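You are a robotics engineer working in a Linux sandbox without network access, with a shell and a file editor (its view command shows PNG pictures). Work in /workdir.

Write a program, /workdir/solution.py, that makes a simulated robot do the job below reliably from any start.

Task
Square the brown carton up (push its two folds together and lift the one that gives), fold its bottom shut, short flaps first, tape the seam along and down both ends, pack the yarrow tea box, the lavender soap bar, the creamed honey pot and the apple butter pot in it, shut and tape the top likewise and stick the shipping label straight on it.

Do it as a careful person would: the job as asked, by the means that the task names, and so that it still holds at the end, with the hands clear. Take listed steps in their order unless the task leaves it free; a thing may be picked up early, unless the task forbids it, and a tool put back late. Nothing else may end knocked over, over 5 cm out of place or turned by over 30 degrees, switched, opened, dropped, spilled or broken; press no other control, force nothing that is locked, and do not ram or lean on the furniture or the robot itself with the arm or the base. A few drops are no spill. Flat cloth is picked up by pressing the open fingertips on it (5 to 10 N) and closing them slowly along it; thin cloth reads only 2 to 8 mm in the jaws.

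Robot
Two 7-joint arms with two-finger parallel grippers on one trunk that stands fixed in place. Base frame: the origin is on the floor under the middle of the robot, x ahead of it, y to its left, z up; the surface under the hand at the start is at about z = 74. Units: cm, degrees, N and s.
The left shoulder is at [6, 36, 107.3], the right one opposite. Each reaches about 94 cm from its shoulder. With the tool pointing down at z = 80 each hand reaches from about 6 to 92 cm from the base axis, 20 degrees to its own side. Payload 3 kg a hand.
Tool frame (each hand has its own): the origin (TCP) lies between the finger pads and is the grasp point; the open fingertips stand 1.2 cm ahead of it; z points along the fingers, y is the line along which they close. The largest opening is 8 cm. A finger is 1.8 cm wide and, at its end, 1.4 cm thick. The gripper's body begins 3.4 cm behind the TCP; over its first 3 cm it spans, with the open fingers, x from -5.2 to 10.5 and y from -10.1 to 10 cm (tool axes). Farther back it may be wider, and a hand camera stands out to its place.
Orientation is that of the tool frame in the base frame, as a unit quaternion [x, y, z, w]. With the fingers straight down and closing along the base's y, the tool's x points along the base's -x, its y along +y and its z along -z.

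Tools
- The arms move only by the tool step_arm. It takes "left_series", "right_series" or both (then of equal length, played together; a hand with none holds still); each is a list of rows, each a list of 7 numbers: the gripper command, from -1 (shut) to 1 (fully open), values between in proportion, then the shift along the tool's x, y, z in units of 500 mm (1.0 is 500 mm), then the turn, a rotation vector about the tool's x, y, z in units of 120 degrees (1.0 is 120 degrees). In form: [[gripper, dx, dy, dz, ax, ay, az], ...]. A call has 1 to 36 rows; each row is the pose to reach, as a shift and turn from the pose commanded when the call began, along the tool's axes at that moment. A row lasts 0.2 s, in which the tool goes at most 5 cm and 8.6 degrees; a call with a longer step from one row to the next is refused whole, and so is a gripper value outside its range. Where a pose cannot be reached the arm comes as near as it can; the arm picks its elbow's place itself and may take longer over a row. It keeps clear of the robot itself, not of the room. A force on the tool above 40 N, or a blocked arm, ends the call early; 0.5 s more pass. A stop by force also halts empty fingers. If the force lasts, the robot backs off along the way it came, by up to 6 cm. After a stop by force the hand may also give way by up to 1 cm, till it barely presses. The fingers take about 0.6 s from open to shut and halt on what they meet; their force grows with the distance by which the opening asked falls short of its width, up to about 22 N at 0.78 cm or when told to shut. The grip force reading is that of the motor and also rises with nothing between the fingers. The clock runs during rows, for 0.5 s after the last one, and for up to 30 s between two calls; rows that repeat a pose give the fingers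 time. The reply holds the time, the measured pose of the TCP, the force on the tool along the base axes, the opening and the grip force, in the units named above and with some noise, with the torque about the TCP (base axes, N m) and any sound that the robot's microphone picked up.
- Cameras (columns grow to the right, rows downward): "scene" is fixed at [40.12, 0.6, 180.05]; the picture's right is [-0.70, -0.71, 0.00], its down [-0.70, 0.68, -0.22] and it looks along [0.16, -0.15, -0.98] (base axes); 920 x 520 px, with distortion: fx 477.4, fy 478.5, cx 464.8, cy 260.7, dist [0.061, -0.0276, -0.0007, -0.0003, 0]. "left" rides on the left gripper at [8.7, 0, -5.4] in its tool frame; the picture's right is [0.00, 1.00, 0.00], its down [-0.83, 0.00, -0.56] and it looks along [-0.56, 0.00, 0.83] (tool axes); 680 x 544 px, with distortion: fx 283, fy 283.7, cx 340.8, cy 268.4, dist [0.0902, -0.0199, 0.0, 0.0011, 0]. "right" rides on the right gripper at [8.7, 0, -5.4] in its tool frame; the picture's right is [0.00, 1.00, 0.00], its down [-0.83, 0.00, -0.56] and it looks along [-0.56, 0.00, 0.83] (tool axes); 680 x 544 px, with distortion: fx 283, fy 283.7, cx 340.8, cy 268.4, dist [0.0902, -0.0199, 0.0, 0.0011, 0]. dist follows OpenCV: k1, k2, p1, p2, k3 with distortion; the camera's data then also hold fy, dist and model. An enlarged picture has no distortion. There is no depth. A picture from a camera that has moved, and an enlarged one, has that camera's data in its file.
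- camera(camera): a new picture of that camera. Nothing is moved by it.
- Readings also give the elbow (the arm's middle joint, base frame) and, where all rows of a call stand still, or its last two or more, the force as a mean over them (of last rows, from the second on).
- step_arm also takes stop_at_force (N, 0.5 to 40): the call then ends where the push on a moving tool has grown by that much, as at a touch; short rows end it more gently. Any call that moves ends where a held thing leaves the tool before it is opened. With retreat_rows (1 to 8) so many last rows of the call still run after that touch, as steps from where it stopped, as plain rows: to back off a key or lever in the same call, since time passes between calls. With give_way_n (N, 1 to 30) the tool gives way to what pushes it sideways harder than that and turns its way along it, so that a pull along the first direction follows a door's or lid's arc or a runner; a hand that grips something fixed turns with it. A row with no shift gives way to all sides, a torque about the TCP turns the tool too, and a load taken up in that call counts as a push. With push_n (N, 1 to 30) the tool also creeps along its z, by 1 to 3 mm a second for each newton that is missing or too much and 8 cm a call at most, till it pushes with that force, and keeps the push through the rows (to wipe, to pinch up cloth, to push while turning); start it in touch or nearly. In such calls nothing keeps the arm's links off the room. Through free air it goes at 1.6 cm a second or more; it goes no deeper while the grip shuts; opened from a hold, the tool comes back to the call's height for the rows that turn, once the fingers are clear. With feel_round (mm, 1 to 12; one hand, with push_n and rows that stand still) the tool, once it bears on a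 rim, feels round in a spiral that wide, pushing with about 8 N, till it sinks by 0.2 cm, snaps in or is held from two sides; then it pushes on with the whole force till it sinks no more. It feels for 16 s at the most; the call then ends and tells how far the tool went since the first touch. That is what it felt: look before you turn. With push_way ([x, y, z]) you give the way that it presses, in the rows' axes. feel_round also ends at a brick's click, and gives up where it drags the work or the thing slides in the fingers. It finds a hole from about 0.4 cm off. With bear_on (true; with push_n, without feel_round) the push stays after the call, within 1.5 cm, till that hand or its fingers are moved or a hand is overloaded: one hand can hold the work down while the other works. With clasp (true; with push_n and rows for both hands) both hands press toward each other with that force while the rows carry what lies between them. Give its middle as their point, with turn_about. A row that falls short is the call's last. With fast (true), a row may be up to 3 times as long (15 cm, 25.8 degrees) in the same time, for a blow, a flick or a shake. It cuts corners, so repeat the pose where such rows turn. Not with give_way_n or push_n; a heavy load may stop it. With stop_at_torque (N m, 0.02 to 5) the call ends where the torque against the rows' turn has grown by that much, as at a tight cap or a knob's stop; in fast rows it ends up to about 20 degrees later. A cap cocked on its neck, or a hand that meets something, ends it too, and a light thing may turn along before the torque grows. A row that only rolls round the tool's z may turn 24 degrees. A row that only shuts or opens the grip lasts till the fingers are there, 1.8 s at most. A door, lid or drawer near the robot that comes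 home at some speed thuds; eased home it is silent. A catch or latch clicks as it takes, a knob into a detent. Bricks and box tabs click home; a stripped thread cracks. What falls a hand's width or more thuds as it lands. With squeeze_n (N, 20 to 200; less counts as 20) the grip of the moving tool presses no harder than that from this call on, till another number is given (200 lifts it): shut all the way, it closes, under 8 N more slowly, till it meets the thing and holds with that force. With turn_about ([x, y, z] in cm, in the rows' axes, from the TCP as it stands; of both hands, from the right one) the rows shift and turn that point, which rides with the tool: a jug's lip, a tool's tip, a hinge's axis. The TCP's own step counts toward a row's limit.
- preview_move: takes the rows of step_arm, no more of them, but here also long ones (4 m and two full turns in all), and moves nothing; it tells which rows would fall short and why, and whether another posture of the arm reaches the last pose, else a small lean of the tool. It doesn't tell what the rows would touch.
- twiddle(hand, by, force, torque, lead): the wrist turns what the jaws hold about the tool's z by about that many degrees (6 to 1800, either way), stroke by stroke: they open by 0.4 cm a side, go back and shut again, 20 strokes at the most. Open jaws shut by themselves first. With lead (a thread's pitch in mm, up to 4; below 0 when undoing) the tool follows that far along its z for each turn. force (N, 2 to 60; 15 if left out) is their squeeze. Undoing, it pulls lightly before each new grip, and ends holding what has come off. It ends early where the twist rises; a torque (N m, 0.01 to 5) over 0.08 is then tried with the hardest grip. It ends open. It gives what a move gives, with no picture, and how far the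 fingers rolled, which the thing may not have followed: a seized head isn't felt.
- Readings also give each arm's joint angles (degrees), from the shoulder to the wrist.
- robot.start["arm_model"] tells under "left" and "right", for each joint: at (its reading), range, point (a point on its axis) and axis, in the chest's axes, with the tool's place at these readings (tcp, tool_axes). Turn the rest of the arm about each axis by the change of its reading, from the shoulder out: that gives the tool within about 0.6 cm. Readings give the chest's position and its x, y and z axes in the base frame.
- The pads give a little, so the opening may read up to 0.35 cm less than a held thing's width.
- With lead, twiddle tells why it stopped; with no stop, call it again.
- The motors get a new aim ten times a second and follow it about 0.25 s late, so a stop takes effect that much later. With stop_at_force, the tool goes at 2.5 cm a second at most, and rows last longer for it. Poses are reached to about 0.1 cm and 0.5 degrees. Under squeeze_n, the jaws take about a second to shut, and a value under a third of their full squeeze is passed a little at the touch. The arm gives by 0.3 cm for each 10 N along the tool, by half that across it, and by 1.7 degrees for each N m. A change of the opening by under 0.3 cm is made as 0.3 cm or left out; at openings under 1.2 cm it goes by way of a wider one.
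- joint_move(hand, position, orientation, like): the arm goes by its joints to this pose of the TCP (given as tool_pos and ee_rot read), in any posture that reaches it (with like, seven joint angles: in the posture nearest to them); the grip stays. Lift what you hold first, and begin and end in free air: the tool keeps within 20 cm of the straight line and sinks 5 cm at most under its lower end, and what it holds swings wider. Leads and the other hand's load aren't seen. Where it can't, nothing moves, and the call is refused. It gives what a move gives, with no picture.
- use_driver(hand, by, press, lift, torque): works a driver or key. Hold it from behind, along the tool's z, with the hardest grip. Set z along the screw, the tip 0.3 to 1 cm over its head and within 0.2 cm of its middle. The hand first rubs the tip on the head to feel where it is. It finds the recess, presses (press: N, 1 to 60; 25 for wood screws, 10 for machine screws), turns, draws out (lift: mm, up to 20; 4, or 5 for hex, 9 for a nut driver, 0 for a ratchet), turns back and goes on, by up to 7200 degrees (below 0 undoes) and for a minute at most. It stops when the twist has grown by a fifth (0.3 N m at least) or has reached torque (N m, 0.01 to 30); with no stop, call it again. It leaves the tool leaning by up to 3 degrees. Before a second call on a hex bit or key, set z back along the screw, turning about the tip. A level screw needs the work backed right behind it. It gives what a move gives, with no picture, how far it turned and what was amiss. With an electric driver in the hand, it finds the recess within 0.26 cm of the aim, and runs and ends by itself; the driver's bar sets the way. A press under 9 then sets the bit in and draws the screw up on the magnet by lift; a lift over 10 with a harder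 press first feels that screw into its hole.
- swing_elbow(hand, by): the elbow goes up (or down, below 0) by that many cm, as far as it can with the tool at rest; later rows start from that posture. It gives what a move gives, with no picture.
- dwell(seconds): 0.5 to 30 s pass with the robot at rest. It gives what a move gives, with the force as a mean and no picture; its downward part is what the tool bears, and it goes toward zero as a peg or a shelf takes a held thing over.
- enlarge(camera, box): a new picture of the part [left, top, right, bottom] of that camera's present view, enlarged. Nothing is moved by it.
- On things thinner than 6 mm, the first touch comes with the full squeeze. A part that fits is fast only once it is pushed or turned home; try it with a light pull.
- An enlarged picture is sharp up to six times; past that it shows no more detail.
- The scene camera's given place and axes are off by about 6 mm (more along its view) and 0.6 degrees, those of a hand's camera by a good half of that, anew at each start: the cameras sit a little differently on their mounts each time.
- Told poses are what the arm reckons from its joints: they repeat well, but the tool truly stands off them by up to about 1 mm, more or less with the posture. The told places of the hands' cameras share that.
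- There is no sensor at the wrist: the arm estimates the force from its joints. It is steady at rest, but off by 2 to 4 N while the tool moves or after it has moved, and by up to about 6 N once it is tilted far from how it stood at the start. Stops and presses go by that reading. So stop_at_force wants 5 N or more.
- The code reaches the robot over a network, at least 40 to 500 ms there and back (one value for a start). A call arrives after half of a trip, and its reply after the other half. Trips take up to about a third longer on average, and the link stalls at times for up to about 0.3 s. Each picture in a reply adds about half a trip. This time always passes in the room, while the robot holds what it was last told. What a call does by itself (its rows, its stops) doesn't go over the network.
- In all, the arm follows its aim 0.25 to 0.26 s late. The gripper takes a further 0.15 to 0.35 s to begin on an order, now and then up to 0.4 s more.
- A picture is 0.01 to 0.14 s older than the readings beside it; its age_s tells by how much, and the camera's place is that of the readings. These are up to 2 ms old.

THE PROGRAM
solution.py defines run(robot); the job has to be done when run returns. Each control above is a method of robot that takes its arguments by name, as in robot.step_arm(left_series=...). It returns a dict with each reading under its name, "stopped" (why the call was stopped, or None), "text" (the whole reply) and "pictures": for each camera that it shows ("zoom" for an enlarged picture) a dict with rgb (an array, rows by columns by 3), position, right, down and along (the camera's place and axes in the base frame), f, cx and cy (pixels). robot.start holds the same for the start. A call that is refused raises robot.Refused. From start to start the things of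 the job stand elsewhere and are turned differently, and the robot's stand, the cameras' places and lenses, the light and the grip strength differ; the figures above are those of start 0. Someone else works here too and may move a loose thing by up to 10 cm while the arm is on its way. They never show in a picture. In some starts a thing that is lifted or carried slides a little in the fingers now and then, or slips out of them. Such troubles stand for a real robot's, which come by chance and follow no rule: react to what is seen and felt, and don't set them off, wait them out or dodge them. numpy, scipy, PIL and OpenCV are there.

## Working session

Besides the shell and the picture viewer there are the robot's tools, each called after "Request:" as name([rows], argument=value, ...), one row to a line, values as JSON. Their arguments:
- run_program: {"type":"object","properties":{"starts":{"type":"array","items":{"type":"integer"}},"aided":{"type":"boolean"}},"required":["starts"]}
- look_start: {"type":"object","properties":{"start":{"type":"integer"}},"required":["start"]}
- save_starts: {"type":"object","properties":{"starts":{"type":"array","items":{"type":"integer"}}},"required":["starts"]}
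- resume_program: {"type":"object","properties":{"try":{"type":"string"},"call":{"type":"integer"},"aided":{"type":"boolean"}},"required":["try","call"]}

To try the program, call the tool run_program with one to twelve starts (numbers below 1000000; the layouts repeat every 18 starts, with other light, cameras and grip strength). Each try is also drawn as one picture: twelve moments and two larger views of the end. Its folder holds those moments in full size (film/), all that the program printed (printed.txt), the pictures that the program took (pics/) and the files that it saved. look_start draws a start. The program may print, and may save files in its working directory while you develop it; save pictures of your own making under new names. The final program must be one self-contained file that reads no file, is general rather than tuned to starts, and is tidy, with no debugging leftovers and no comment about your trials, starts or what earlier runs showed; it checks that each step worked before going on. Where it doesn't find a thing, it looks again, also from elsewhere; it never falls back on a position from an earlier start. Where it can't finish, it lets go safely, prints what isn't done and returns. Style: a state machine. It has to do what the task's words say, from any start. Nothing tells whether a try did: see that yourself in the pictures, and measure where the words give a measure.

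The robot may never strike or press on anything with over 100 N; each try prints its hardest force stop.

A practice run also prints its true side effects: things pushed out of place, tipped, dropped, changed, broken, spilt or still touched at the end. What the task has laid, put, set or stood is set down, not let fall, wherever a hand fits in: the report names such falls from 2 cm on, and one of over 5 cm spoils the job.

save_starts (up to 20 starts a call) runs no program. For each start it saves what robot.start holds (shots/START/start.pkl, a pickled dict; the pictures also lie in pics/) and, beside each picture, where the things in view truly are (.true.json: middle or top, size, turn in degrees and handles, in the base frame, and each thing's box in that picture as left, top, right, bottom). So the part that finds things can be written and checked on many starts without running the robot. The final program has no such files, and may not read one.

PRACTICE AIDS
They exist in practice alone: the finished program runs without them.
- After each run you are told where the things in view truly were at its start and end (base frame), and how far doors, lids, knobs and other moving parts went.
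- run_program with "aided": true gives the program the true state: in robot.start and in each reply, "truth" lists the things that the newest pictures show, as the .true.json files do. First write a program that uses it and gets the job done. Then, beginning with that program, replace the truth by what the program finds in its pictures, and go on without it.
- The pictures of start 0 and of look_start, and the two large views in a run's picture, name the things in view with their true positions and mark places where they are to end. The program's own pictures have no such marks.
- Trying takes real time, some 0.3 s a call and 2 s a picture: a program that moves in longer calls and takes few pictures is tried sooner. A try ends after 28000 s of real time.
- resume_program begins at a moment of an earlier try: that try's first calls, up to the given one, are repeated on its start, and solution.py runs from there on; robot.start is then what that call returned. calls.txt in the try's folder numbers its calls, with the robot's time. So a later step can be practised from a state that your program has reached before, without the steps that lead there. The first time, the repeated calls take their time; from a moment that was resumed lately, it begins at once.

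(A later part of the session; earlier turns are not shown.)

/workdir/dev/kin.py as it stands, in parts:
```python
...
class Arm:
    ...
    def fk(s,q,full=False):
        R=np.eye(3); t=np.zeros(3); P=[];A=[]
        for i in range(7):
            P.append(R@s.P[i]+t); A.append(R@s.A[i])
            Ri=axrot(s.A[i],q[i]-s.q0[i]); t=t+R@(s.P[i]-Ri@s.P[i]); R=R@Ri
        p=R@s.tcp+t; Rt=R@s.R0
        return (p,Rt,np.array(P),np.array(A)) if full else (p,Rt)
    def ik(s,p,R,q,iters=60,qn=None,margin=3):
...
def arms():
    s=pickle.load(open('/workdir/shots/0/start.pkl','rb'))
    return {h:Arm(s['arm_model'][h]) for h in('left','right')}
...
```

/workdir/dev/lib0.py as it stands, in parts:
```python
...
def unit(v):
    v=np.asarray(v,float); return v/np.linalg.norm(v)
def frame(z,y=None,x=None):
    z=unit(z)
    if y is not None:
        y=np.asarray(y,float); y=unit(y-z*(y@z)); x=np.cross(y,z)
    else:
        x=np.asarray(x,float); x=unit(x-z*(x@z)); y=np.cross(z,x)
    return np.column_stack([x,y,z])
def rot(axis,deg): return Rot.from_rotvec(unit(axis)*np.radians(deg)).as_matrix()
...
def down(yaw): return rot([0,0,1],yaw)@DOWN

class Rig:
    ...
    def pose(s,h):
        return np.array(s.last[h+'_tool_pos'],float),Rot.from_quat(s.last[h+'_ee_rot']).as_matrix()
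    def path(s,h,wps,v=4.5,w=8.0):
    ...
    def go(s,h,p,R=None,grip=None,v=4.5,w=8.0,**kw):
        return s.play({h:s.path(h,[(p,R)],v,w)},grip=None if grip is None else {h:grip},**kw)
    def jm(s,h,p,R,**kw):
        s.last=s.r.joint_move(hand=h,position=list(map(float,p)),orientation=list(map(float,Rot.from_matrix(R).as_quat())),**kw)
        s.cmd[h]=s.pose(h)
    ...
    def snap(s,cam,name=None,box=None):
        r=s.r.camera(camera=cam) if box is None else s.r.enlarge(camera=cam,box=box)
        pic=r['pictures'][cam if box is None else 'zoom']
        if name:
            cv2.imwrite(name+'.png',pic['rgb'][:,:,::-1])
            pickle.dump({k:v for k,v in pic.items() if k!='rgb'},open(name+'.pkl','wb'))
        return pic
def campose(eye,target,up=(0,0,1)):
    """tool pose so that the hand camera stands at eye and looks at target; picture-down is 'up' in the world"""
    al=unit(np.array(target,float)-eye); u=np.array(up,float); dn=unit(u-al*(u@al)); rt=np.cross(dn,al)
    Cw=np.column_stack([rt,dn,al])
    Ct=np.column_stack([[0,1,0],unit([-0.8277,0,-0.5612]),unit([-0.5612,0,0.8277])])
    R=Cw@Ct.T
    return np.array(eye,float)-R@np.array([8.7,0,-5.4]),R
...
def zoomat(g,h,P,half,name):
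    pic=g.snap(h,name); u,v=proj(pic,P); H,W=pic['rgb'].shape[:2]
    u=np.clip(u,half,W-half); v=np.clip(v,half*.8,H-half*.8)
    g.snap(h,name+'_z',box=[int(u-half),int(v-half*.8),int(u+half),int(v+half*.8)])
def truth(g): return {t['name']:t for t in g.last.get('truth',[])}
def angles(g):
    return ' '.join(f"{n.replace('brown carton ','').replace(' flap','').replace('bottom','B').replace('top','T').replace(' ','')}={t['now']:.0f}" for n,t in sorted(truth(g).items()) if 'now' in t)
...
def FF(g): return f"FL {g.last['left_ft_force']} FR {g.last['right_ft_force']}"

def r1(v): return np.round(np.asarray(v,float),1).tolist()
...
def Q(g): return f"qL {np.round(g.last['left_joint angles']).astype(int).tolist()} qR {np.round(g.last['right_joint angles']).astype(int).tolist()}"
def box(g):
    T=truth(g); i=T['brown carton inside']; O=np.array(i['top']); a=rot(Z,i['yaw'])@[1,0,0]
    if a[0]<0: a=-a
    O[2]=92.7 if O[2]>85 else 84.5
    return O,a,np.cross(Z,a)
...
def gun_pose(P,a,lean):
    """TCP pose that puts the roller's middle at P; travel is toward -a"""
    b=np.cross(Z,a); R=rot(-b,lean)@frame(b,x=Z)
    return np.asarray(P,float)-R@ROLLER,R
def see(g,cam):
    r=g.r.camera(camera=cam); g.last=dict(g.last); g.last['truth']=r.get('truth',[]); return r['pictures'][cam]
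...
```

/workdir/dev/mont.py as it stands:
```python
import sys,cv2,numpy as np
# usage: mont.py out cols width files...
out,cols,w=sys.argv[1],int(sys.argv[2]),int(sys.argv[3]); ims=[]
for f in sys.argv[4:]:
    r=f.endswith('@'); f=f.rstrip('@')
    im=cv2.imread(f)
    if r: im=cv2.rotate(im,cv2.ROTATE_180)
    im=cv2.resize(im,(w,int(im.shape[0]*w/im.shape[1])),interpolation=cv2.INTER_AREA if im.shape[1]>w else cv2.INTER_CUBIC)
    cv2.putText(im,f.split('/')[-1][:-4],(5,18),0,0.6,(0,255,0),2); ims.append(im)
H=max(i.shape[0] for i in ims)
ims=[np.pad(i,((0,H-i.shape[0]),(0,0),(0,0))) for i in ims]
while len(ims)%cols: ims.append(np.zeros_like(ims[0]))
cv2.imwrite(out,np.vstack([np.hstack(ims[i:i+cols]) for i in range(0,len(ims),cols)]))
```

```bash
cd /workdir; python dev/mont.py /tmp/m.png 2 800 runs/029_start11/s2.png runs/029_start11/r2.png runs/029_start11/l1.png runs/029_start11/film/$(ls runs/029_start11/film | tail -1); ls runs/029_start11/film; cat >> dev/kin.py <<'E'
def capsules(arm,q):
    p,R,P,A=arm.fk(q,True); S,U,E,W,F=P[0],P[2],P[3],P[5],P[6]
    fa=A[4]*np.sign(A[4]@(W-E)); K=W-28*fa; z=R[:,2]
    return [(S,U-6*(U-S)/31.6,6.5,'upper'),(E-4*A[3],E+4*A[3],6.5,'elbow'),(K,W-4*fa,7,'fore'),(W-5*A[5],W+5*A[5],6.5,'wrist'),(p-23*z,p-11*z,5.5,'flange'),
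            (p-6.5*z-7.5*R[:,1],p-6.5*z+7.5*R[:,1],3.6,'hand'),(p+R@[9.4,0,-6.7],p+R@[3,0,-8],2.5,'cam'),(p-1.5*z-3.5*R[:,1],p-1.5*z+3.5*R[:,1],2.2,'fingers')]
def segdist(a,b,c,d):
    u,v,w=b-a,d-c,a-c; A,B,C,D,E=u@u,u@v,v@v,u@w,v@w; den=A*C-B*B
    s=np.clip((B*E-C*D)/den,0,1) if den>1e-9 else 0
    t=np.clip((B*s+E)/C,0,1); s=np.clip((B*t-D)/A,0,1)
    return np.linalg.norm(w+s*u-t*v)
def clearance(A,ql,qr):
    return min((segdist(a,b,c,d)-r-s,n,m) for a,b,r,n in capsules(A['left'],ql) for c,d,s,m in capsules(A['right'],qr))
E
python - <<'E'
import sys; sys.path.insert(0,'/workdir/dev')
from kin import *
A=arms(); r=np.radians
for ql,qr in (([82,38,-27,88,-4,53,84],[-8,44,10,77,74,104,59]),([82,38,-27,88,-4,53,84],[-20,43,10,64,73,120,71]),([82.6, 38.6, -26.7, 87.7, -4.0, 53.9, 84.1],[-8.6, 40.1, 10.2, 84.8, 72.6, 103.5, 53.2])):
    print(clearance(A,r(ql),r(qr)))
E
grep -h "qL\|STOP" runs/020_start11/printed.txt runs/021_start11/printed.txt | cut -c1-220
```

```text
00_222s.png
01_243s.png
02_243s.png
03_257s.png
04_257s.png
05_269s.png
06_269s.png
07_277s.png
08_277s.png
09_285s.png
10_285s.png
11_286s.png
(np.float64(0.006837085370200668), 'flange', 'elbow')
(np.float64(4.7543203152172495), 'flange', 'elbow')
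(np.float64(1.5811707939975275), 'flange', 'elbow')
qL [-101, -35, 128, 82, 43, 70, -69] qR [28, -4, -21, 122, 16, 61, -91]
qL [-84, -19, 133, 101, 7, 53, 30] qR [-13, 36, 35, 68, -11, 94, -146]
STOPPED stopped in row 6 (left hand): the force on the tool passed its limit at 58 N (the readings are from after the stop); the commanded pose is now the measured one
STOPPED stopped in row 3 (left hand): the force on the tool passed its limit at 40 N (the readings are from after the stop); the commanded pose is now the measured one
STOPPED stopped in row 8 (left hand): the force on the tool passed its limit at 43 N (the readings are from after the stop); the commanded pose is now the measured one
STOPPED stopped in row 4 (left hand): the force on the tool passed its limit at 47 N (the readings are from after the stop); the commanded pose is now the measured one
STOPPED stopped in row 3 (left hand): the force on the tool passed its limit at 50 N (the readings are from after the stop); the commanded pose is now the measured one
STOPPED stopped in row 4 (right hand): the force on the tool passed its limit at 54 N (the readings are from after the stop); the commanded pose is now the measured one
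qL [36, 3, 15, 117, -8, 46, 22] qR [-5, 22, 13, 86, 2, 80, -139]
```

View /tmp/m.png

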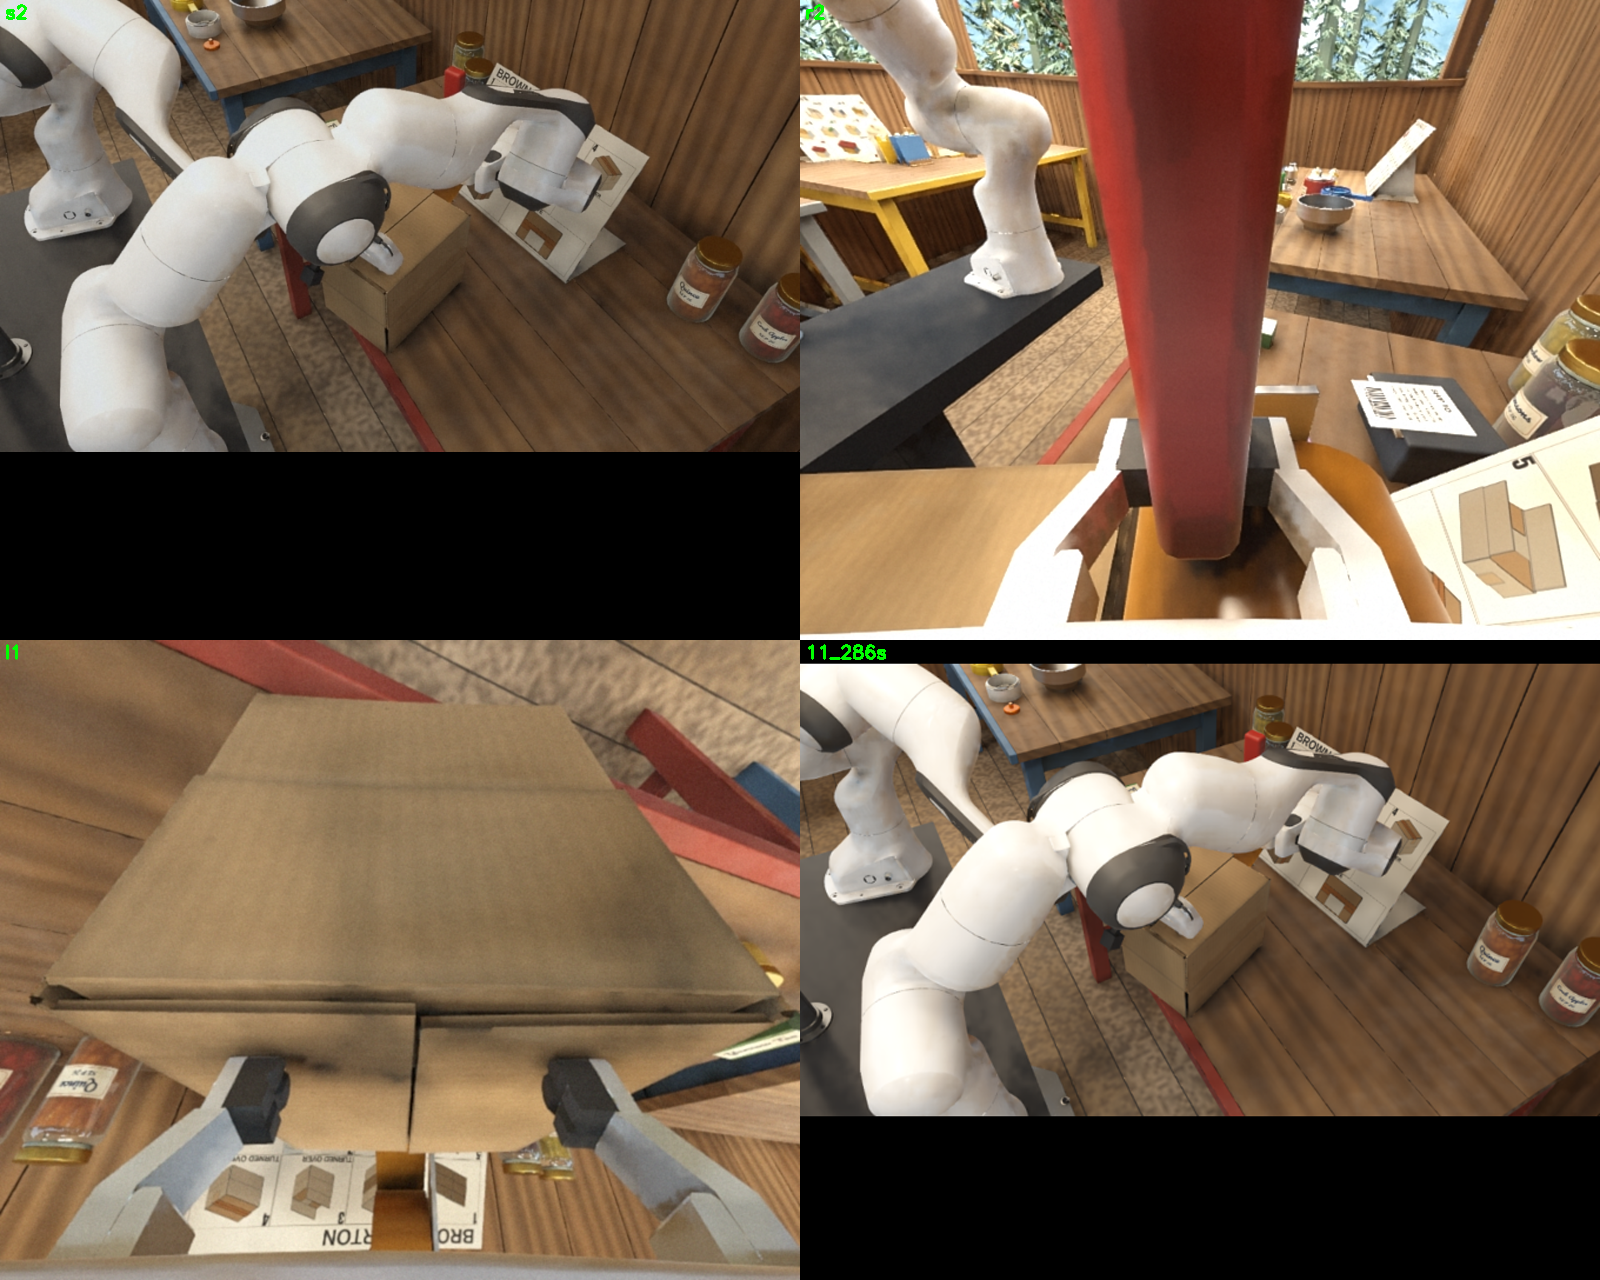

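```bash
cd /workdir
cat > dev/fastik.py <<'E'
"""analytic Franka IK by elbow sweep (q7 as free parameter), canonical joint signs handled by fitting to arm model"""
import numpy as np
from kin import *
def family(arm,p,R,q0,steps=14,d=0.16):
    """solutions along the self-motion through the solution nearest q0"""
    q,e,r=arm.ik(p,R,q0,100)
    if e>.1 or r>.5: return []
    out=[q]
    for sg in (1,-1):
        qq=q.copy(); prev=None
        for k in range(steps):
            pp,RR,P,A=arm.fk(qq,True); J=np.vstack([np.cross(A,pp-P).T/30,A.T]); n=np.linalg.svd(J)[2][-1]
            if prev is None: n=n*np.sign(n[0])*sg
            elif n@prev<0: n=-n
            prev=n; q2,e,r=arm.ik(p,R,qq+d*n,12)
            if e>.1 or r>.5 or np.linalg.norm(q2-qq)<d/3: break
            qq=q2; out.append(qq) if sg>0 else out.insert(0,qq)
    return out
def margin(arm,q): return np.degrees(np.minimum(q-arm.lim[:,0],arm.lim[:,1]-q).min())
E
cat > dev/t2.py <<'E'
import sys; sys.path.insert(0,'/workdir/dev')
from lib0 import *; from fastik import *
A=arms(); r=np.radians; D=lambda q:np.round(np.degrees(q)).astype(int).tolist()
for top in (93,84.8):
 for O,yaw in (((55,-20),20),((60,-20),0),((60,-12),0),((60,-12),15),((60,-4),0),((60,-12),-15),((66,-20),0),((66,-12),-15)):
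  O=np.array([*O,top],float); a=rot(Z,yaw)@[1,0,0]; b=np.cross(Z,a); line=f'{top} {O[:2]} {yaw}:'
  FR=[family(A['right'],*gun_pose(O+s*a+h*Z,a,l),r([-30,45,40,85,60,85,50]))[::3] for s,h,l in ((13.5,-5,0),(2,1.1,0),(-13.5,-5,50))]
  line+=' mR '+str([round(max([margin(A['right'],q) for q in F],default=-1)) for F in FR])
  for tau in (20,0):
    R=frame(-Z+np.tan(r(tau))*a,y=b); FL=[q for q in family(A['left'],O-10*a+1.3*Z,R,r([50,20,0,100,0,60,50]))[::4] if margin(A['left'],q)>12]
    line+=f' tau{tau} '+str([(round(c[0]),c[1][:4],c[2][:4]) for c in [max([clearance(A,ql,q) for ql in FL for q in F if margin(A['right'],q)>12],default=(-9,'','')) for F in FR[:2]]])
  print(line)
E
time python dev/t2.py
```

```text
93 [ 55. -20.] 20: mR [54, 68, -1] tau20 [(11, 'hand', 'fore'), (6, 'flan', 'hand')] tau0 [(10, 'flan', 'fore'), (1, 'flan', 'hand')]
93 [ 60. -20.] 0: mR [57, 63, -1] tau20 [(14, 'hand', 'wris'), (6, 'flan', 'hand')] tau0 [(11, 'flan', 'hand'), (1, 'flan', 'hand')]
93 [ 60. -12.] 0: mR [57, 63, -1] tau20 [(14, 'hand', 'wris'), (6, 'flan', 'hand')] tau0 [(11, 'flan', 'hand'), (1, 'flan', 'hand')]
93 [ 60. -12.] 15: mR [45, 64, -1] tau20 [(11, 'hand', 'fore'), (6, 'flan', 'hand')] tau0 [(10, 'hand', 'fore'), (1, 'flan', 'hand')]
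93 [60. -4.] 0: mR [55, 66, -1] tau20 [(14, 'hand', 'wris'), (6, 'flan', 'hand')] tau0 [(11, 'flan', 'hand'), (1, 'flan', 'hand')]
93 [ 60. -12.] -15: mR [66, 53, -1] tau20 [(14, 'hand', 'wris'), (6, 'flan', 'hand')] tau0 [(11, 'flan', 'hand'), (1, 'flan', 'hand')]
93 [ 66. -20.] 0: mR [43, 63, -1] tau20 [(12, 'hand', 'fore'), (6, 'flan', 'hand')] tau0 [(11, 'hand', 'fore'), (1, 'flan', 'hand')]
93 [ 66. -12.] -15: mR [57, 66, -1] tau20 [(14, 'hand', 'wris'), (6, 'flan', 'hand')] tau0 [(11, 'flan', 'hand'), (1, 'flan', 'hand')]
84.8 [ 55. -20.] 20: mR [47, 68, -1] tau20 [(11, 'hand', 'fore'), (6, 'flan', 'hand')] tau0 [(11, 'flan', 'fore'), (1, 'flan', 'hand')]
84.8 [ 60. -20.] 0: mR [49, 63, -1] tau20 [(14, 'hand', 'wris'), (6, 'flan', 'hand')] tau0 [(11, 'flan', 'hand'), (1, 'flan', 'hand')]
84.8 [ 60. -12.] 0: mR [49, 63, -1] tau20 [(14, 'hand', 'wris'), (6, 'flan', 'hand')] tau0 [(11, 'flan', 'hand'), (1, 'flan', 'hand')]
84.8 [ 60. -12.] 15: mR [38, 65, -1] tau20 [(12, 'hand', 'fore'), (6, 'flan', 'hand')] tau0 [(11, 'hand', 'fore'), (1, 'flan', 'hand')]
84.8 [60. -4.] 0: mR [48, 66, -1] tau20 [(14, 'hand', 'wris'), (6, 'flan', 'hand')] tau0 [(11, 'flan', 'hand'), (1, 'flan', 'hand')]
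84.8 [ 60. -12.] -15: mR [58, 53, -1] tau20 [(15, 'flan', 'hand'), (6, 'flan', 'hand')] tau0 [(11, 'flan', 'hand'), (1, 'flan', 'hand')]
84.8 [ 66. -20.] 0: mR [35, 64, -1] tau20 [(13, 'hand', 'fore'), (6, 'flan', 'hand')] tau0 [(11, 'flan', 'hand'), (1, 'flan', 'hand')]
84.8 [ 66. -12.] -15: mR [49, 65, -1] tau20 [(14, 'hand', 'wris'), (6, 'flan', 'hand')] tau0 [(11, 'flan', 'hand'), (1, 'flan', 'hand')]
real	0m12.302s
user	0m12.449s
sys	0m0.044s
```

```bash
cd /workdir; cat > solution.py <<'E'
import sys; sys.path.insert(0,'/workdir/dev')
from lib0 import *
from kin import *
AR=arms()
def cl(g): 
    c=clearance(AR,np.radians(g.last['left_joint angles']),np.radians(g.last['right_joint angles'])); return f'{c[0]:.0f} {c[1]} {c[2]}'
def run(robot):
    g=Rig(robot); g.grip['right']=-1; see(g,'scene')
    O,a,b=box(g); T=O+0.35*Z
    def tell(tag):
        print(tag,FF(g),'M',g.last['right_moment'],' '.join(w for w in angles(g).split() if 'kB=' in w or 'ntB=' in w),[l for l in g.last['text'].split('\n') if 'heard' in l],cl(g), r1(g.pose('right')[0]-g.cmd['right'][0]))
    g.go('left',g.cmd['left'][0]-1.0*Z,v=0.3)
    p,R=gun_pose(T+10*a-15*b+8*Z,a,0)
    g.jm('right',p,R,like=[-60,55,70,70,30,100,70]); print(Q(g),cl(g))
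    g.go('right',*gun_pose(T+16*a+3*Z,a,0)); g.go('right',*gun_pose(T+15*a-5*Z,a,0),v=2); print(Q(g)); tell('ready')
    for s in (13.6,13.2,12.9,12.6):
        g.go('right',*gun_pose(T+s*a-5*Z,a,0),v=.3); tell(s)
    for h in (-4,-2,-0.5):
        g.go('right',*gun_pose(T+12.6*a+h*Z,a,0),v=.5); tell(('up',h))
    g.snap('left','l1')
    for s,h in ((12.6,0.5),(12,0.6),(11,0.6),(8,0.6),(4,0.6)):
        g.go('right',*gun_pose(T+s*a+h*Z,a,0),v=.5); tell(('top',s))
    print(Q(g)); print(g.last['text'][-300:]); print([ (t['name']) for t in g.last['truth']])
    g.snap('scene','s2'); g.snap('left','l2')
E
```

```text
(no output)
```

Request:
resume_program(try="runs/028_start11", call=110, aided=true)

```text
start 11: the program crashed; ended at 271 s after 3 calls; force stops 0; side effects: order carton back bottom is still touched; order carton front bottom is still touched; order gun is still touched; picture: runs/030_start11/film.png
truly, at the start (base frame, cm): brown carton middle [58.7, -9.7, 74.2], turned -85.0 degrees; yarrow tea box middle [61.8, 33.3, 75.8], turned 178.0 degrees; brown carton inside top [54.3, -10.1, 82.8], turned -85.0 degrees; lavender soap bar middle [71.1, 12.4, 75.3], turned 124.0 degrees; creamed honey pot middle [52.0, 14.6, 76.0], turned 72.0 degrees; apple butter pot middle [50.4, 30.9, 76.0], turned 98.0 degrees; shipping label middle [85.3, 16.8, 81.5], turned -74.0 degrees; brown carton back wall middle [60.1, -26.7, 75.2], turned to 178.0 degrees (shut 90.0, open 0.0); brown carton left wall middle [58.4, -6.2, 74.9], turned to 2.0 degrees (shut 90.0, open 0.0); brown carton back top flap middle [69.4, -25.9, 75.2], turned to 0.0 degrees (shut 90.0, open 0.0); brown carton front top flap middle [68.1, -9.0, 74.2], turned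 to 0.0 degrees (shut 90.0, open 0.0); brown carton back bottom flap middle [50.7, -27.4, 75.2], turned to 0.0 degrees (shut 90.0, open 0.0); brown carton left top flap middle [67.4, -5.5, 74.9], turned to 0.0 degrees (shut 90.0, open 0.0); brown carton right wall middle [60.4, -30.2, 74.5], turned to 2.0 degrees (shut 90.0, open 0.0); brown carton front bottom flap middle [49.4, -10.5, 74.2], turned to 0.0 degrees (shut 90.0, open 0.0); brown carton left bottom flap middle [49.5, -7.0, 74.9], turned to 0.0 degrees (shut 90.0, open 0.0)
truly, at the end (base frame, cm): brown carton middle [50.4, -13.1, 87.6], turned -160.0 degrees; yarrow tea box middle [61.8, 33.3, 75.8], turned 178.0 degrees; brown carton inside top [53.5, -21.2, 92.1], turned -160.0 degrees; creamed honey pot middle [52.0, 14.6, 76.0], turned 72.0 degrees; brown carton right bottom flap middle [45.8, -24.2, 91.8], turned to 96.5 degrees (shut 90.0, open 0.0); red tape gun middle [65.3, -54.5, 101.9], turned 10.0 degrees; brown carton right wall middle [41.8, -25.6, 87.6], turned to 87.7 degrees (shut 90.0, open 0.0); brown carton back bottom flap middle [54.4, -25.5, 92.7], turned to 90.4 degrees (shut 90.0, open 0.0); brown carton front bottom flap middle [52.0, -17.1, 92.7], turned to 90.5 degrees (shut 90.0, open 0.0); brown carton back wall middle [55.9, -29.5, 87.6], turned to 92.3 degrees (shut 90.0, open 0.0); brown carton right top flap middle [41.8, -25.5, 78.6], turned to -0.0 degrees (shut 90.0, open 0.0); brown carton left bottom flap middle [60.5, -18.4, 91.6], turned to 99.1 degrees (shut 90.0, open 0.0); brown carton back top flap middle [55.9, -29.5, 78.3], turned to 1.1 degrees (shut 90.0, open 0.0); brown carton left wall middle [64.6, -17.0, 87.6], turned to 87.7 degrees (shut 90.0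, open 0.0); brown carton left top flap middle [64.6, -17.0, 78.7], turned to -0.0 degrees (shut 90.0, open 0.0)
truly, parts that move: brown carton back wall turns from 90 (shut) to 0 (open) degrees: 178 at the start, 92.3 to 178 on the way, 92.3 at the end; brown carton left wall turns from 90 (shut) to 0 (open) degrees: 2 at the start, 2 to 87.7 on the way, 87.7 at the end; brown carton back top flap turns from 90 (shut) to 0 (open) degrees: 0 at the start, 0 to 1.1 on the way, 1.1 at the end; brown carton front top flap turns from 90 (shut) to 0 (open) degrees: 0 at the start, 0 to 0 on the way, 0 at the end; brown carton back bottom flap turns from 90 (shut) to 0 (open) degrees: 0 at the start, 0 to 90.4 on the way, 90.4 at the end; brown carton left top flap turns from 90 (shut) to 0 (open) degrees: 0 at the start, 0 to 0 on the way, -0 at the end; brown carton right wall turns from 90 (shut) to 0 (open) degrees: 2 at the start, 2 to 87.7 on the way, 87.7 at the end; brown carton front bottom flap turns from 90 (shut) to 0 (open) degrees: 0 at the start, 0 to 90.5 on the way, 90.5 at the end
Traceback (most recent call last):
  File "solution.py", line 14, in run
    g.jm('right',p,R,like=[-60,55,70,70,30,100,70]); print(Q(g),cl(g))
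    ~~~~^^^^^^^^^^^^^^^^^^^^^^^^^^^^^^^^^^^^^^^^^^^
  File "/workdir/dev/lib0.py", line 55, in jm
    s.last=s.r.joint_move(hand=h,position=list(map(float,p)),orientation=list(map(float,Rot.from_matrix(R).as_quat())),**kw)
           ~~~~~~~~~~~~~~^^^^^^^^^^^^^^^^^^^^^^^^^^^^^^^^^^^^^^^^^^^^^^^^^^^^^^^^^^^^^^^^^^^^^^^^^^^^^^^^^^^^^^^^^^^^^^^^^^^
Refused: it found no way there; nothing moved
```

```bash
cd /workdir; cat > dev/t3.py <<'E'
import sys; sys.path.insert(0,'/workdir/dev')
from lib0 import *; from fastik import *
A=arms(); r=np.radians; D=lambda q:np.round(np.degrees(q)).astype(int).tolist(); arm=A['right']
T=np.array([53.5,-21.2,93.05]); a=rot(Z,20)@[1,0,0]; b=np.cross(Z,a)
q0=arm.ik(np.array([62,-56.9,101.9]),down(10),r([-9,15,-12,110,4,55,-35]))[0]; print(D(q0))
p,R=gun_pose(T+10*a-15*b+8*Z,a,0)
for q in family(arm,p,R,r([-20,43,10,64,73,120,71]))[::2]:
    P=np.array([arm.fk(q0+(q-q0)*t)[0] for t in np.linspace(0,1,21)]); d=unit(P[-1]-P[0]); dev=np.linalg.norm(np.cross(P-P[0],d),axis=1).max()
    print(D(q),round(dev,1),round(P[:,2].min()-P[0,2],1),round(clearance(A,r([82,38,-27,88,-4,53,84]),q)[0]))
E
python dev/t3.py
```

```text
[-9, 12, -13, 112, 3, 57, -33]
[-53, 82, 94, 69, 7, 94, 97] 27.7 -13.2 16
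[-53, 73, 84, 68, 18, 95, 91] 23.8 -10.7 16
[-51, 65, 74, 68, 29, 98, 86] 20.0 -8.1 15
[-47, 58, 62, 67, 39, 102, 81] 16.5 -5.5 13
[-42, 52, 50, 66, 48, 106, 77] 13.5 -3.4 11
[-36, 48, 37, 65, 57, 111, 75] 11.0 -1.9 9
[-28, 45, 23, 64, 65, 115, 72] 9.1 -0.9 7
[-21, 43, 10, 64, 73, 120, 71] 7.6 -0.5 5
[-12, 43, -4, 63, 81, 124, 70] 6.5 -0.3 3
[-5, 44, -17, 63, 89, 129, 70] 5.8 -0.4 1
[3, 46, -31, 63, 98, 134, 70] 5.4 -0.7 -1
[9, 50, -43, 64, 108, 139, 71] 5.2 -1.1 -3
[14, 54, -55, 65, 119, 143, 74] 5.4 -1.9 -5
[18, 60, -65, 66, 131, 148, 77] 5.8 -2.7 -6
[21, 65, -74, 67, 144, 152, 82] 6.5 -3.7 -7
```

```bash
cd /workdir; python - <<'E'
s=open('solution.py').read()
s=s.replace("    p,R=gun_pose(T+10*a","    g.go('right',g.cmd['right'][0]+10*Z)\n    p,R=gun_pose(T+10*a").replace("[-60,55,70,70,30,100,70]","[-45,55,56,66,43,104,79]")
open('solution.py','w').write(s)
E
```

```text
(no output)
```

Request:
resume_program(try="runs/028_start11", call=110, aided=true)

```text
start 11: the program crashed; ended at 272 s after 4 calls; force stops 0; side effects: order carton back bottom is still touched; order carton front bottom is still touched; order gun is still touched; picture: runs/031_start11/film.png
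truly, at the start (base frame, cm): brown carton middle [58.7, -9.7, 74.2], turned -85.0 degrees; yarrow tea box middle [61.8, 33.3, 75.8], turned 178.0 degrees; brown carton inside top [54.3, -10.1, 82.8], turned -85.0 degrees; lavender soap bar middle [71.1, 12.4, 75.3], turned 124.0 degrees; creamed honey pot middle [52.0, 14.6, 76.0], turned 72.0 degrees; apple butter pot middle [50.4, 30.9, 76.0], turned 98.0 degrees; shipping label middle [85.3, 16.8, 81.5], turned -74.0 degrees; brown carton back wall middle [60.1, -26.7, 75.2], turned to 178.0 degrees (shut 90.0, open 0.0); brown carton left wall middle [58.4, -6.2, 74.9], turned to 2.0 degrees (shut 90.0, open 0.0); brown carton back top flap middle [69.4, -25.9, 75.2], turned to 0.0 degrees (shut 90.0, open 0.0); brown carton front top flap middle [68.1, -9.0, 74.2], turned to 0.0 degrees (shut 90.0, open 0.0); brown carton back bottom flap middle [50.7, -27.4, 75.2], turned to 0.0 degrees (shut 90.0, open 0.0); brown carton left top flap middle [67.4, -5.5, 74.9], turned to 0.0 degrees (shut 90.0, open 0.0); brown carton right wall middle [60.4, -30.2, 74.5], turned to 2.0 degrees (shut 90.0, open 0.0); brown carton front bottom flap middle [49.4, -10.5, 74.2], turned to 0.0 degrees (shut 90.0, open 0.0); brown carton left bottom flap middle [49.5, -7.0, 74.9], turned to 0.0 degrees (shut 90.0, open 0.0)
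truly, at the end (base frame, cm): brown carton middle [50.4, -13.1, 87.6], turned -160.0 degrees; yarrow tea box middle [61.8, 33.3, 75.8], turned 178.0 degrees; brown carton inside top [53.5, -21.2, 92.1], turned -160.0 degrees; lavender soap bar middle [71.1, 12.4, 75.3], turned 124.0 degrees; creamed honey pot middle [52.0, 14.6, 76.0], turned 72.0 degrees; shipping label middle [85.3, 16.8, 81.5], turned -74.0 degrees; brown carton right bottom flap middle [45.8, -24.2, 91.8], turned to 96.5 degrees (shut 90.0, open 0.0); red tape gun middle [65.2, -54.5, 111.9], turned 10.0 degrees; brown carton right wall middle [41.8, -25.6, 87.6], turned to 87.7 degrees (shut 90.0, open 0.0); brown carton back bottom flap middle [54.4, -25.5, 92.7], turned to 90.4 degrees (shut 90.0, open 0.0); brown carton front bottom flap middle [52.0, -17.1, 92.7], turned to 90.5 degrees (shut 90.0, open 0.0); brown carton back wall middle [55.9, -29.5, 87.6], turned to 92.3 degrees (shut 90.0, open 0.0); brown carton right top flap middle [41.8, -25.5, 78.6], turned to -0.0 degrees (shut 90.0, open 0.0); brown carton left bottom flap middle [60.5, -18.4, 91.6], turned to 99.1 degrees (shut 90.0, open 0.0); brown carton back top flap middle [55.9, -29.5, 78.3], turned to 1.2 degrees (shut 90.0, open 0.0); brown carton left wall middle [64.6, -17.0, 87.6], turned to 87.7 degrees (shut 90.0, open 0.0)
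truly, parts that move: brown carton back wall turns from 90 (shut) to 0 (open) degrees: 178 at the start, 92.3 to 178 on the way, 92.3 at the end; brown carton left wall turns from 90 (shut) to 0 (open) degrees: 2 at the start, 2 to 87.7 on the way, 87.7 at the end; brown carton back top flap turns from 90 (shut) to 0 (open) degrees: 0 at the start, 0 to 1.2 on the way, 1.2 at the end; brown carton front top flap turns from 90 (shut) to 0 (open) degrees: 0 at the start, 0 to 0 on the way, 0 at the end; brown carton back bottom flap turns from 90 (shut) to 0 (open) degrees: 0 at the start, 0 to 90.4 on the way, 90.4 at the end; brown carton left top flap turns from 90 (shut) to 0 (open) degrees: 0 at the start, 0 to 0 on the way, 0 at the end; brown carton right wall turns from 90 (shut) to 0 (open) degrees: 2 at the start, 2 to 87.7 on the way, 87.7 at the end; brown carton front bottom flap turns from 90 (shut) to 0 (open) degrees: 0 at the start, 0 to 90.5 on the way, 90.5 at the end
Traceback (most recent call last):
  File "solution.py", line 15, in run
    g.jm('right',p,R,like=[-45,55,56,66,43,104,79]); print(Q(g),cl(g))
    ~~~~^^^^^^^^^^^^^^^^^^^^^^^^^^^^^^^^^^^^^^^^^^^
  File "/workdir/dev/lib0.py", line 55, in jm
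    s.last=s.r.joint_move(hand=h,position=list(map(float,p)),orientation=list(map(float,Rot.from_matrix(R).as_quat())),**kw)
           ~~~~~~~~~~~~~~^^^^^^^^^^^^^^^^^^^^^^^^^^^^^^^^^^^^^^^^^^^^^^^^^^^^^^^^^^^^^^^^^^^^^^^^^^^^^^^^^^^^^^^^^^^^^^^^^^^
Refused: it found no way there; nothing moved
```

```bash
cd /workdir; cat >> dev/lib0.py <<'E'
from kin import *
from fastik import family, margin
AR=arms()
def qof(g,h): return np.radians(g.last[h+'_joint angles'])
def cl(g):
    c=clearance(AR,qof(g,'left'),qof(g,'right')); return f'{c[0]:.0f} {c[1]} {c[2]}'
def jpath(g,h,p,R,like):
    arm=AR[h]; q1,e,r=arm.ik(np.asarray(p,float),R,np.radians(like),100); assert e<.2,(e,r); q0=qof(g,h)
    def ok(a,b):
        P=np.array([arm.fk(a+(b-a)*t)[0] for t in np.linspace(0,1,11)]); d=unit(P[-1]-P[0]+1e-9)
        return np.linalg.norm(np.cross(P-P[0],d),axis=1).max()<14 and P[:,2].min()>min(P[0,2],P[-1,2])-3
    n=1
    while not all(ok(q0+(q1-q0)*i/n,q0+(q1-q0)*(i+1)/n) for i in range(n)): n+=1
    for i in range(1,n+1):
        q=q0+(q1-q0)*i/n; g.jm(h,*(arm.fk(q) if i<n else (p,R)),like=np.degrees(q).tolist())
    print('jpath',n,np.round(np.degrees(q1)).astype(int).tolist(),Q(g),cl(g))
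def heard(g): return [l for l in g.last['text'].split('\n') if 'heard' in l]
E
python - <<'E'
s=open('solution.py').read()
s=s.replace("g.jm('right',p,R,like=[-45,55,56,66,43,104,79]); print(Q(g),cl(g))","jpath(g,'right',p,R,[-45,55,56,66,43,104,79])")
open('solution.py','w').write(s)
E
```

```text
(no output)
```

Request:
resume_program(try="runs/028_start11", call=110, aided=true)

```text
start 11: the program ran to its end; ended at 296 s after 22 calls; force stops 0; side effects: order carton back bottom is still touched; order carton front bottom is still touched; order gun is still touched; picture: runs/032_start11/film.png
truly, at the start (base frame, cm): brown carton middle [58.7, -9.7, 74.2], turned -85.0 degrees; yarrow tea box middle [61.8, 33.3, 75.8], turned 178.0 degrees; brown carton inside top [54.3, -10.1, 82.8], turned -85.0 degrees; lavender soap bar middle [71.1, 12.4, 75.3], turned 124.0 degrees; creamed honey pot middle [52.0, 14.6, 76.0], turned 72.0 degrees; apple butter pot middle [50.4, 30.9, 76.0], turned 98.0 degrees; shipping label middle [85.3, 16.8, 81.5], turned -74.0 degrees; brown carton back wall middle [60.1, -26.7, 75.2], turned to 178.0 degrees (shut 90.0, open 0.0); brown carton left wall middle [58.4, -6.2, 74.9], turned to 2.0 degrees (shut 90.0, open 0.0); brown carton back top flap middle [69.4, -25.9, 75.2], turned to 0.0 degrees (shut 90.0, open 0.0); brown carton front top flap middle [68.1, -9.0, 74.2], turned to 0.0 degrees (shut 90.0, open 0.0); brown carton back bottom flap middle [50.7, -27.4, 75.2], turned to 0.0 degrees (shut 90.0, open 0.0); brown carton left top flap middle [67.4, -5.5, 74.9], turned to 0.0 degrees (shut 90.0, open 0.0); brown carton right wall middle [60.4, -30.2, 74.5], turned to 2.0 degrees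 (shut 90.0, open 0.0); brown carton front bottom flap middle [49.4, -10.5, 74.2], turned to 0.0 degrees (shut 90.0, open 0.0); brown carton left bottom flap middle [49.5, -7.0, 74.9], turned to 0.0 degrees (shut 90.0, open 0.0)
truly, at the end (base frame, cm): brown carton middle [50.4, -13.1, 87.6], turned -160.0 degrees; yarrow tea box middle [61.8, 33.3, 75.8], turned 178.0 degrees; brown carton inside top [53.5, -21.2, 92.1], turned -160.0 degrees; lavender soap bar middle [71.1, 12.4, 75.3], turned 124.0 degrees; creamed honey pot middle [52.0, 14.6, 76.0], turned 72.0 degrees; shipping label middle [85.3, 16.8, 81.5], turned -74.0 degrees; brown carton right bottom flap middle [45.8, -24.2, 91.8], turned to 96.5 degrees (shut 90.0, open 0.0); red tape gun middle [62.1, -17.9, 108.1], turned -178.0 degrees; brown carton right wall middle [41.8, -25.6, 87.6], turned to 87.7 degrees (shut 90.0, open 0.0); brown carton back bottom flap middle [54.4, -25.5, 92.7], turned to 90.4 degrees (shut 90.0, open 0.0); brown carton front bottom flap middle [52.0, -17.1, 92.7], turned to 90.5 degrees (shut 90.0, open 0.0); brown carton back wall middle [55.9, -29.5, 87.6], turned to 92.3 degrees (shut 90.0, open 0.0); brown carton right top flap middle [41.8, -25.5, 78.6], turned to -0.0 degrees (shut 90.0, open 0.0); brown carton left bottom flap middle [60.5, -18.4, 91.6], turned to 99.1 degrees (shut 90.0, open 0.0); brown carton back top flap middle [55.9, -29.5, 78.3], turned to 1.1 degrees (shut 90.0, open 0.0); brown carton left wall middle [64.6, -17.0, 87.6], turned to 87.7 degrees (shut 90.0, open 0.0)
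truly, parts that move: brown carton back wall turns from 90 (shut) to 0 (open) degrees: 178 at the start, 92.3 to 178 on the way, 92.3 at the end; brown carton left wall turns from 90 (shut) to 0 (open) degrees: 2 at the start, 2 to 87.7 on the way, 87.7 at the end; brown carton back top flap turns from 90 (shut) to 0 (open) degrees: 0 at the start, 0 to 1.3 on the way, 1.1 at the end; brown carton front top flap turns from 90 (shut) to 0 (open) degrees: 0 at the start, 0 to 0 on the way, 0 at the end; brown carton back bottom flap turns from 90 (shut) to 0 (open) degrees: 0 at the start, 0 to 90.4 on the way, 90.4 at the end; brown carton left top flap turns from 90 (shut) to 0 (open) degrees: 0 at the start, 0 to 0 on the way, 0 at the end; brown carton right wall turns from 90 (shut) to 0 (open) degrees: 2 at the start, 2 to 87.7 on the way, 87.7 at the end; brown carton front bottom flap turns from 90 (shut) to 0 (open) degrees: 0 at the start, 0 to 90.5 on the way, 90.5 at the end
 39, -27, 88, -4, 53, 84] qR [-34, 58, 53, 80, 45, 86, 66]
ready FL [-1.4, 1.5, 21.5] FR [0.7, 1.8, -5.5] M [0.23, -0.17, 0.5] backB=90 frontB=90 [] 7 flange elbow [0.0, -0.0, -0.0]
13.6 FL [-1.8, 1.8, 21.8] FR [0.1, 1.0, -6.2] M [0.37, -0.08, 0.38] backB=90 frontB=90 [] 8 flange elbow [0.0, 0.1, 0.0]
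13.2 FL [-2.0, 1.7, 21.9] FR [1.2, 1.5, -7.7] M [0.61, 0.05, 0.6] backB=90 frontB=90 [] 8 flange elbow [0.0, 0.0, 0.1]
12.9 FL [-2.2, 1.7, 21.9] FR [3.6, 2.1, -5.9] M [0.49, -0.4, 0.54] backB=90 frontB=90 [] 8 flange elbow [0.0, 0.1, 0.0]
12.6 FL [-2.0, 2.0, 21.6] FR [4.1, 2.9, -5.7] M [0.59, -0.56, 0.37] backB=90 frontB=90 ['heard: rip'] 9 flange elbow [0.1, 0.1, -0.0]
('up', -4) FL [-2.7, 1.7, 21.8] FR [3.2, 2.7, -5.5] M [0.4, -0.76, 0.29] backB=90 frontB=90 [] 9 flange elbow [0.1, 0.0, -0.0]
('up', -2) FL [-3.1, 2.3, 21.7] FR [3.1, 2.0, -7.3] M [0.43, -0.83, 0.26] backB=90 frontB=90 ['heard: rip'] 9 flange elbow [0.1, -0.0, 0.0]
('up', -0.5) FL [-1.9, 1.7, 21.2] FR [4.5, 4.0, -6.2] M [0.46, -0.48, 0.51] backB=90 frontB=90 [] 9 flange elbow [0.2, 0.0, 0.0]
('top', 12.6) FL [-2.0, 1.9, 21.7] FR [0.0, 1.2, -7.1] M [0.36, 0.04, 0.29] backB=90 frontB=90 [] 10 flange elbow [0.0, 0.1, 0.0]
('top', 12) FL [-1.8, 1.7, 21.4] FR [1.8, 2.3, -4.5] M [0.31, -0.22, 0.47] backB=90 frontB=90 [] 10 flange elbow [0.1, 0.0, 0.0]
('top', 11) FL [-1.8, 1.6, 21.4] FR [1.4, 3.1, 2.8] M [0.26, -0.14, 0.5] backB=90 frontB=90 ['heard: rip'] 11 flange elbow [0.0, 0.1, 0.2]
('top', 8) FL [-1.8, 1.8, 21.3] FR [1.7, 3.2, 0.8] M [0.33, -0.05, 0.55] backB=90 frontB=90 ['heard: rip'] 11 flange hand [0.0, 0.1, 0.2]
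('top', 4) FL [-2.1, 2.0, 21.4] FR [0.0, 2.1, 2.6] M [0.18, -0.01, 0.53] backB=90 frontB=90 ['heard: rip'] 7 flange hand [0.0, 0.0, 0.2]
qL [82, 39, -27, 88, -4, 53, 84] qR [-54, 37, 61, 106, 53, 88, 60]
orce: 37.2
right_joint angles: [-54.3, 37.4, 61.2, 106.5, 53.3, 87.8, 59.9]
right_elbow: [24.91, -49.9, 130.0]
right joints allow a turn about the tool's z of: [60.0, -310.0]
chest position: [-0.02, 0.03, 107.3]
chest axes: [[1.0, 0.0, 0.0003], [0.0, 1.0, -0.0002], [-0.0003, 0.0002, 1.0]]
heard: rip
['brown carton', 'yarrow tea box', 'brown carton inside', 'creamed honey pot', 'brown carton right bottom flap', 'red tape gun', 'brown carton right wall', 'brown carton back bottom flap', 'brown carton front bottom flap', 'brown carton back wall', 'brown carton right top flap', 'brown carton left bottom flap', 'brown carton back top flap', 'brown carton left wall', 'carton leaflet']
```

```bash
cd /workdir; head -3 runs/032_start11/printed.txt | cut -c1-250; python dev/mont.py /tmp/m.png 3 600 runs/032_start11/s2.png runs/032_start11/l1.png@ runs/032_start11/l2.png@; tail -3 runs/032_start11/calls.txt
```

```text
jpath 2 [-45, 55, 56, 66, 44, 104, 79] qL [82, 39, -27, 88, -4, 53, 84] qR [-44, 54, 55, 66, 45, 105, 78] 11 flange elbow
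qL [82, 39, -27, 88, -4, 53, 84] qR [-34, 58, 53, 80, 45, 86, 66]
ready FL [-1.4, 1.5, 21.5] FR [0.7, 1.8, -5.5] M [0.23, -0.17, 0.5] backB=90 frontB=90 [] 7 flange elbow [0.0, -0.0, -0.0]
130 295.7 s step_arm
131 295.9 s camera
132 296.2 s camera
```

View /tmp/m.png

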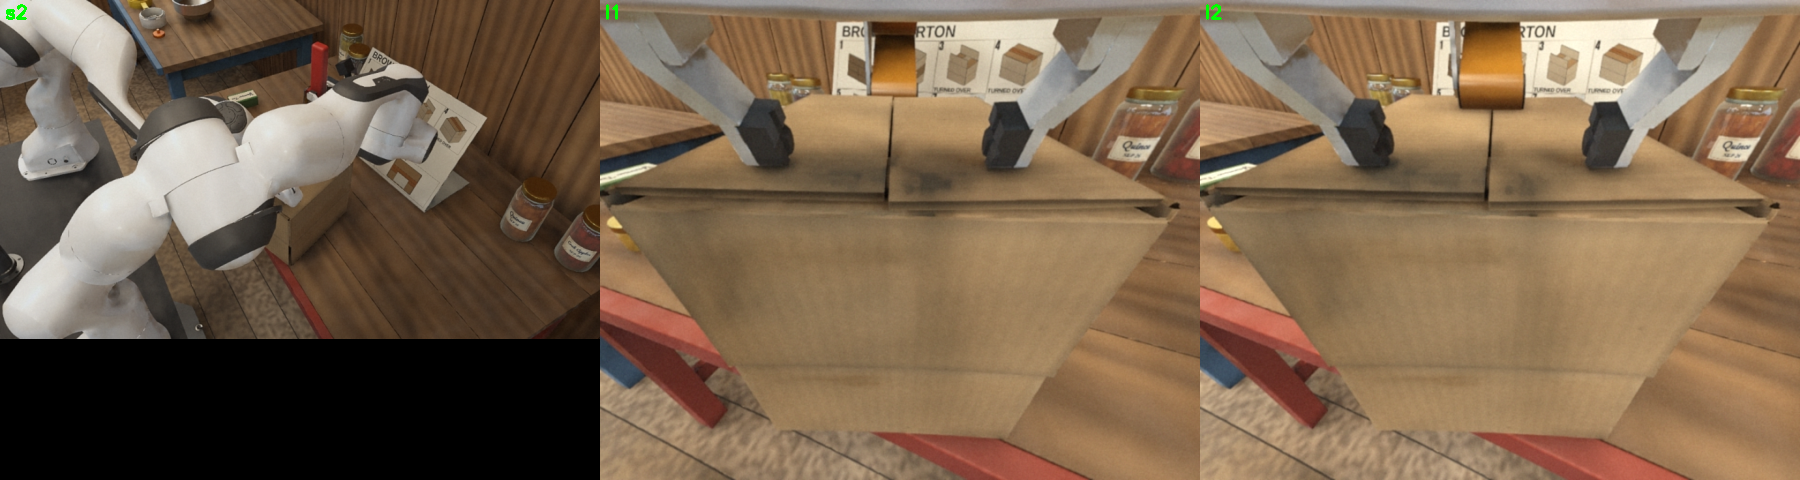

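```bash
cd /workdir; cat > solution.py <<'E'
import sys; sys.path.insert(0,'/workdir/dev')
from lib0 import *
def run(robot):
    g=Rig(robot); g.grip['right']=-1; see(g,'scene')
    O=np.array([53.5,-21.2,92.7]); a=rot(Z,20)@[1,0,0]; b=np.cross(Z,a); T=O+0.35*Z
    def tell(tag):
        print(tag,FF(g),'M',g.last['right_moment'],' '.join(w for w in angles(g).split() if 'kB=' in w or 'ntB=' in w),heard(g),cl(g), r1(g.pose('right')[0]-g.cmd['right'][0]),truth(g).get('brown carton inside',{}).get('top'))
    g.go('right',*gun_pose(T+2*a+0.6*Z,a,0),v=.5)
    p,R=g.cmd['left']; g.go('left',p+2*Z,v=1); tell('left off'); g.go('left',p+5*Z+18*b)
    p,R=campose(T+10*a+17*b+9*Z,T+9*a,up=(0,0,1)); jpath(g,'left',p,R,[20,30,0,100,0,60,-60]); zoomat(g,'left',T+9*a,150,'t1')
    R=frame(-Z-np.tan(np.radians(28))*b,x=b); tip=T+6*a+6*b; P=tip+0.42*Z-1.2*R[:,2]
    g.go('right',*gun_pose(T-5*a+0.6*Z,a,25),v=.6); tell(-5)
    g.go('left',P+3*Z+3*b,R,grip=0); g.go('left',P+0.5*Z,R,v=1); g.go('left',P-0.6*Z,R,v=.3); tell('left on'); print(Q(g))
    for s,h,l in ((-9,.6,40),(-12.2,.6,50),(-12.9,.4,50),(-13.2,-.2,50),(-13.1,-2,50),(-13.1,-5,50)):
        g.go('right',*gun_pose(T+s*a+h*Z,a,l),v=.5,w=3); tell((s,h))
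    print(Q(g)); g.snap('scene','s2'); g.snap('left','l2'); g.snap('right','r2')
E
```

```text
(no output)
```

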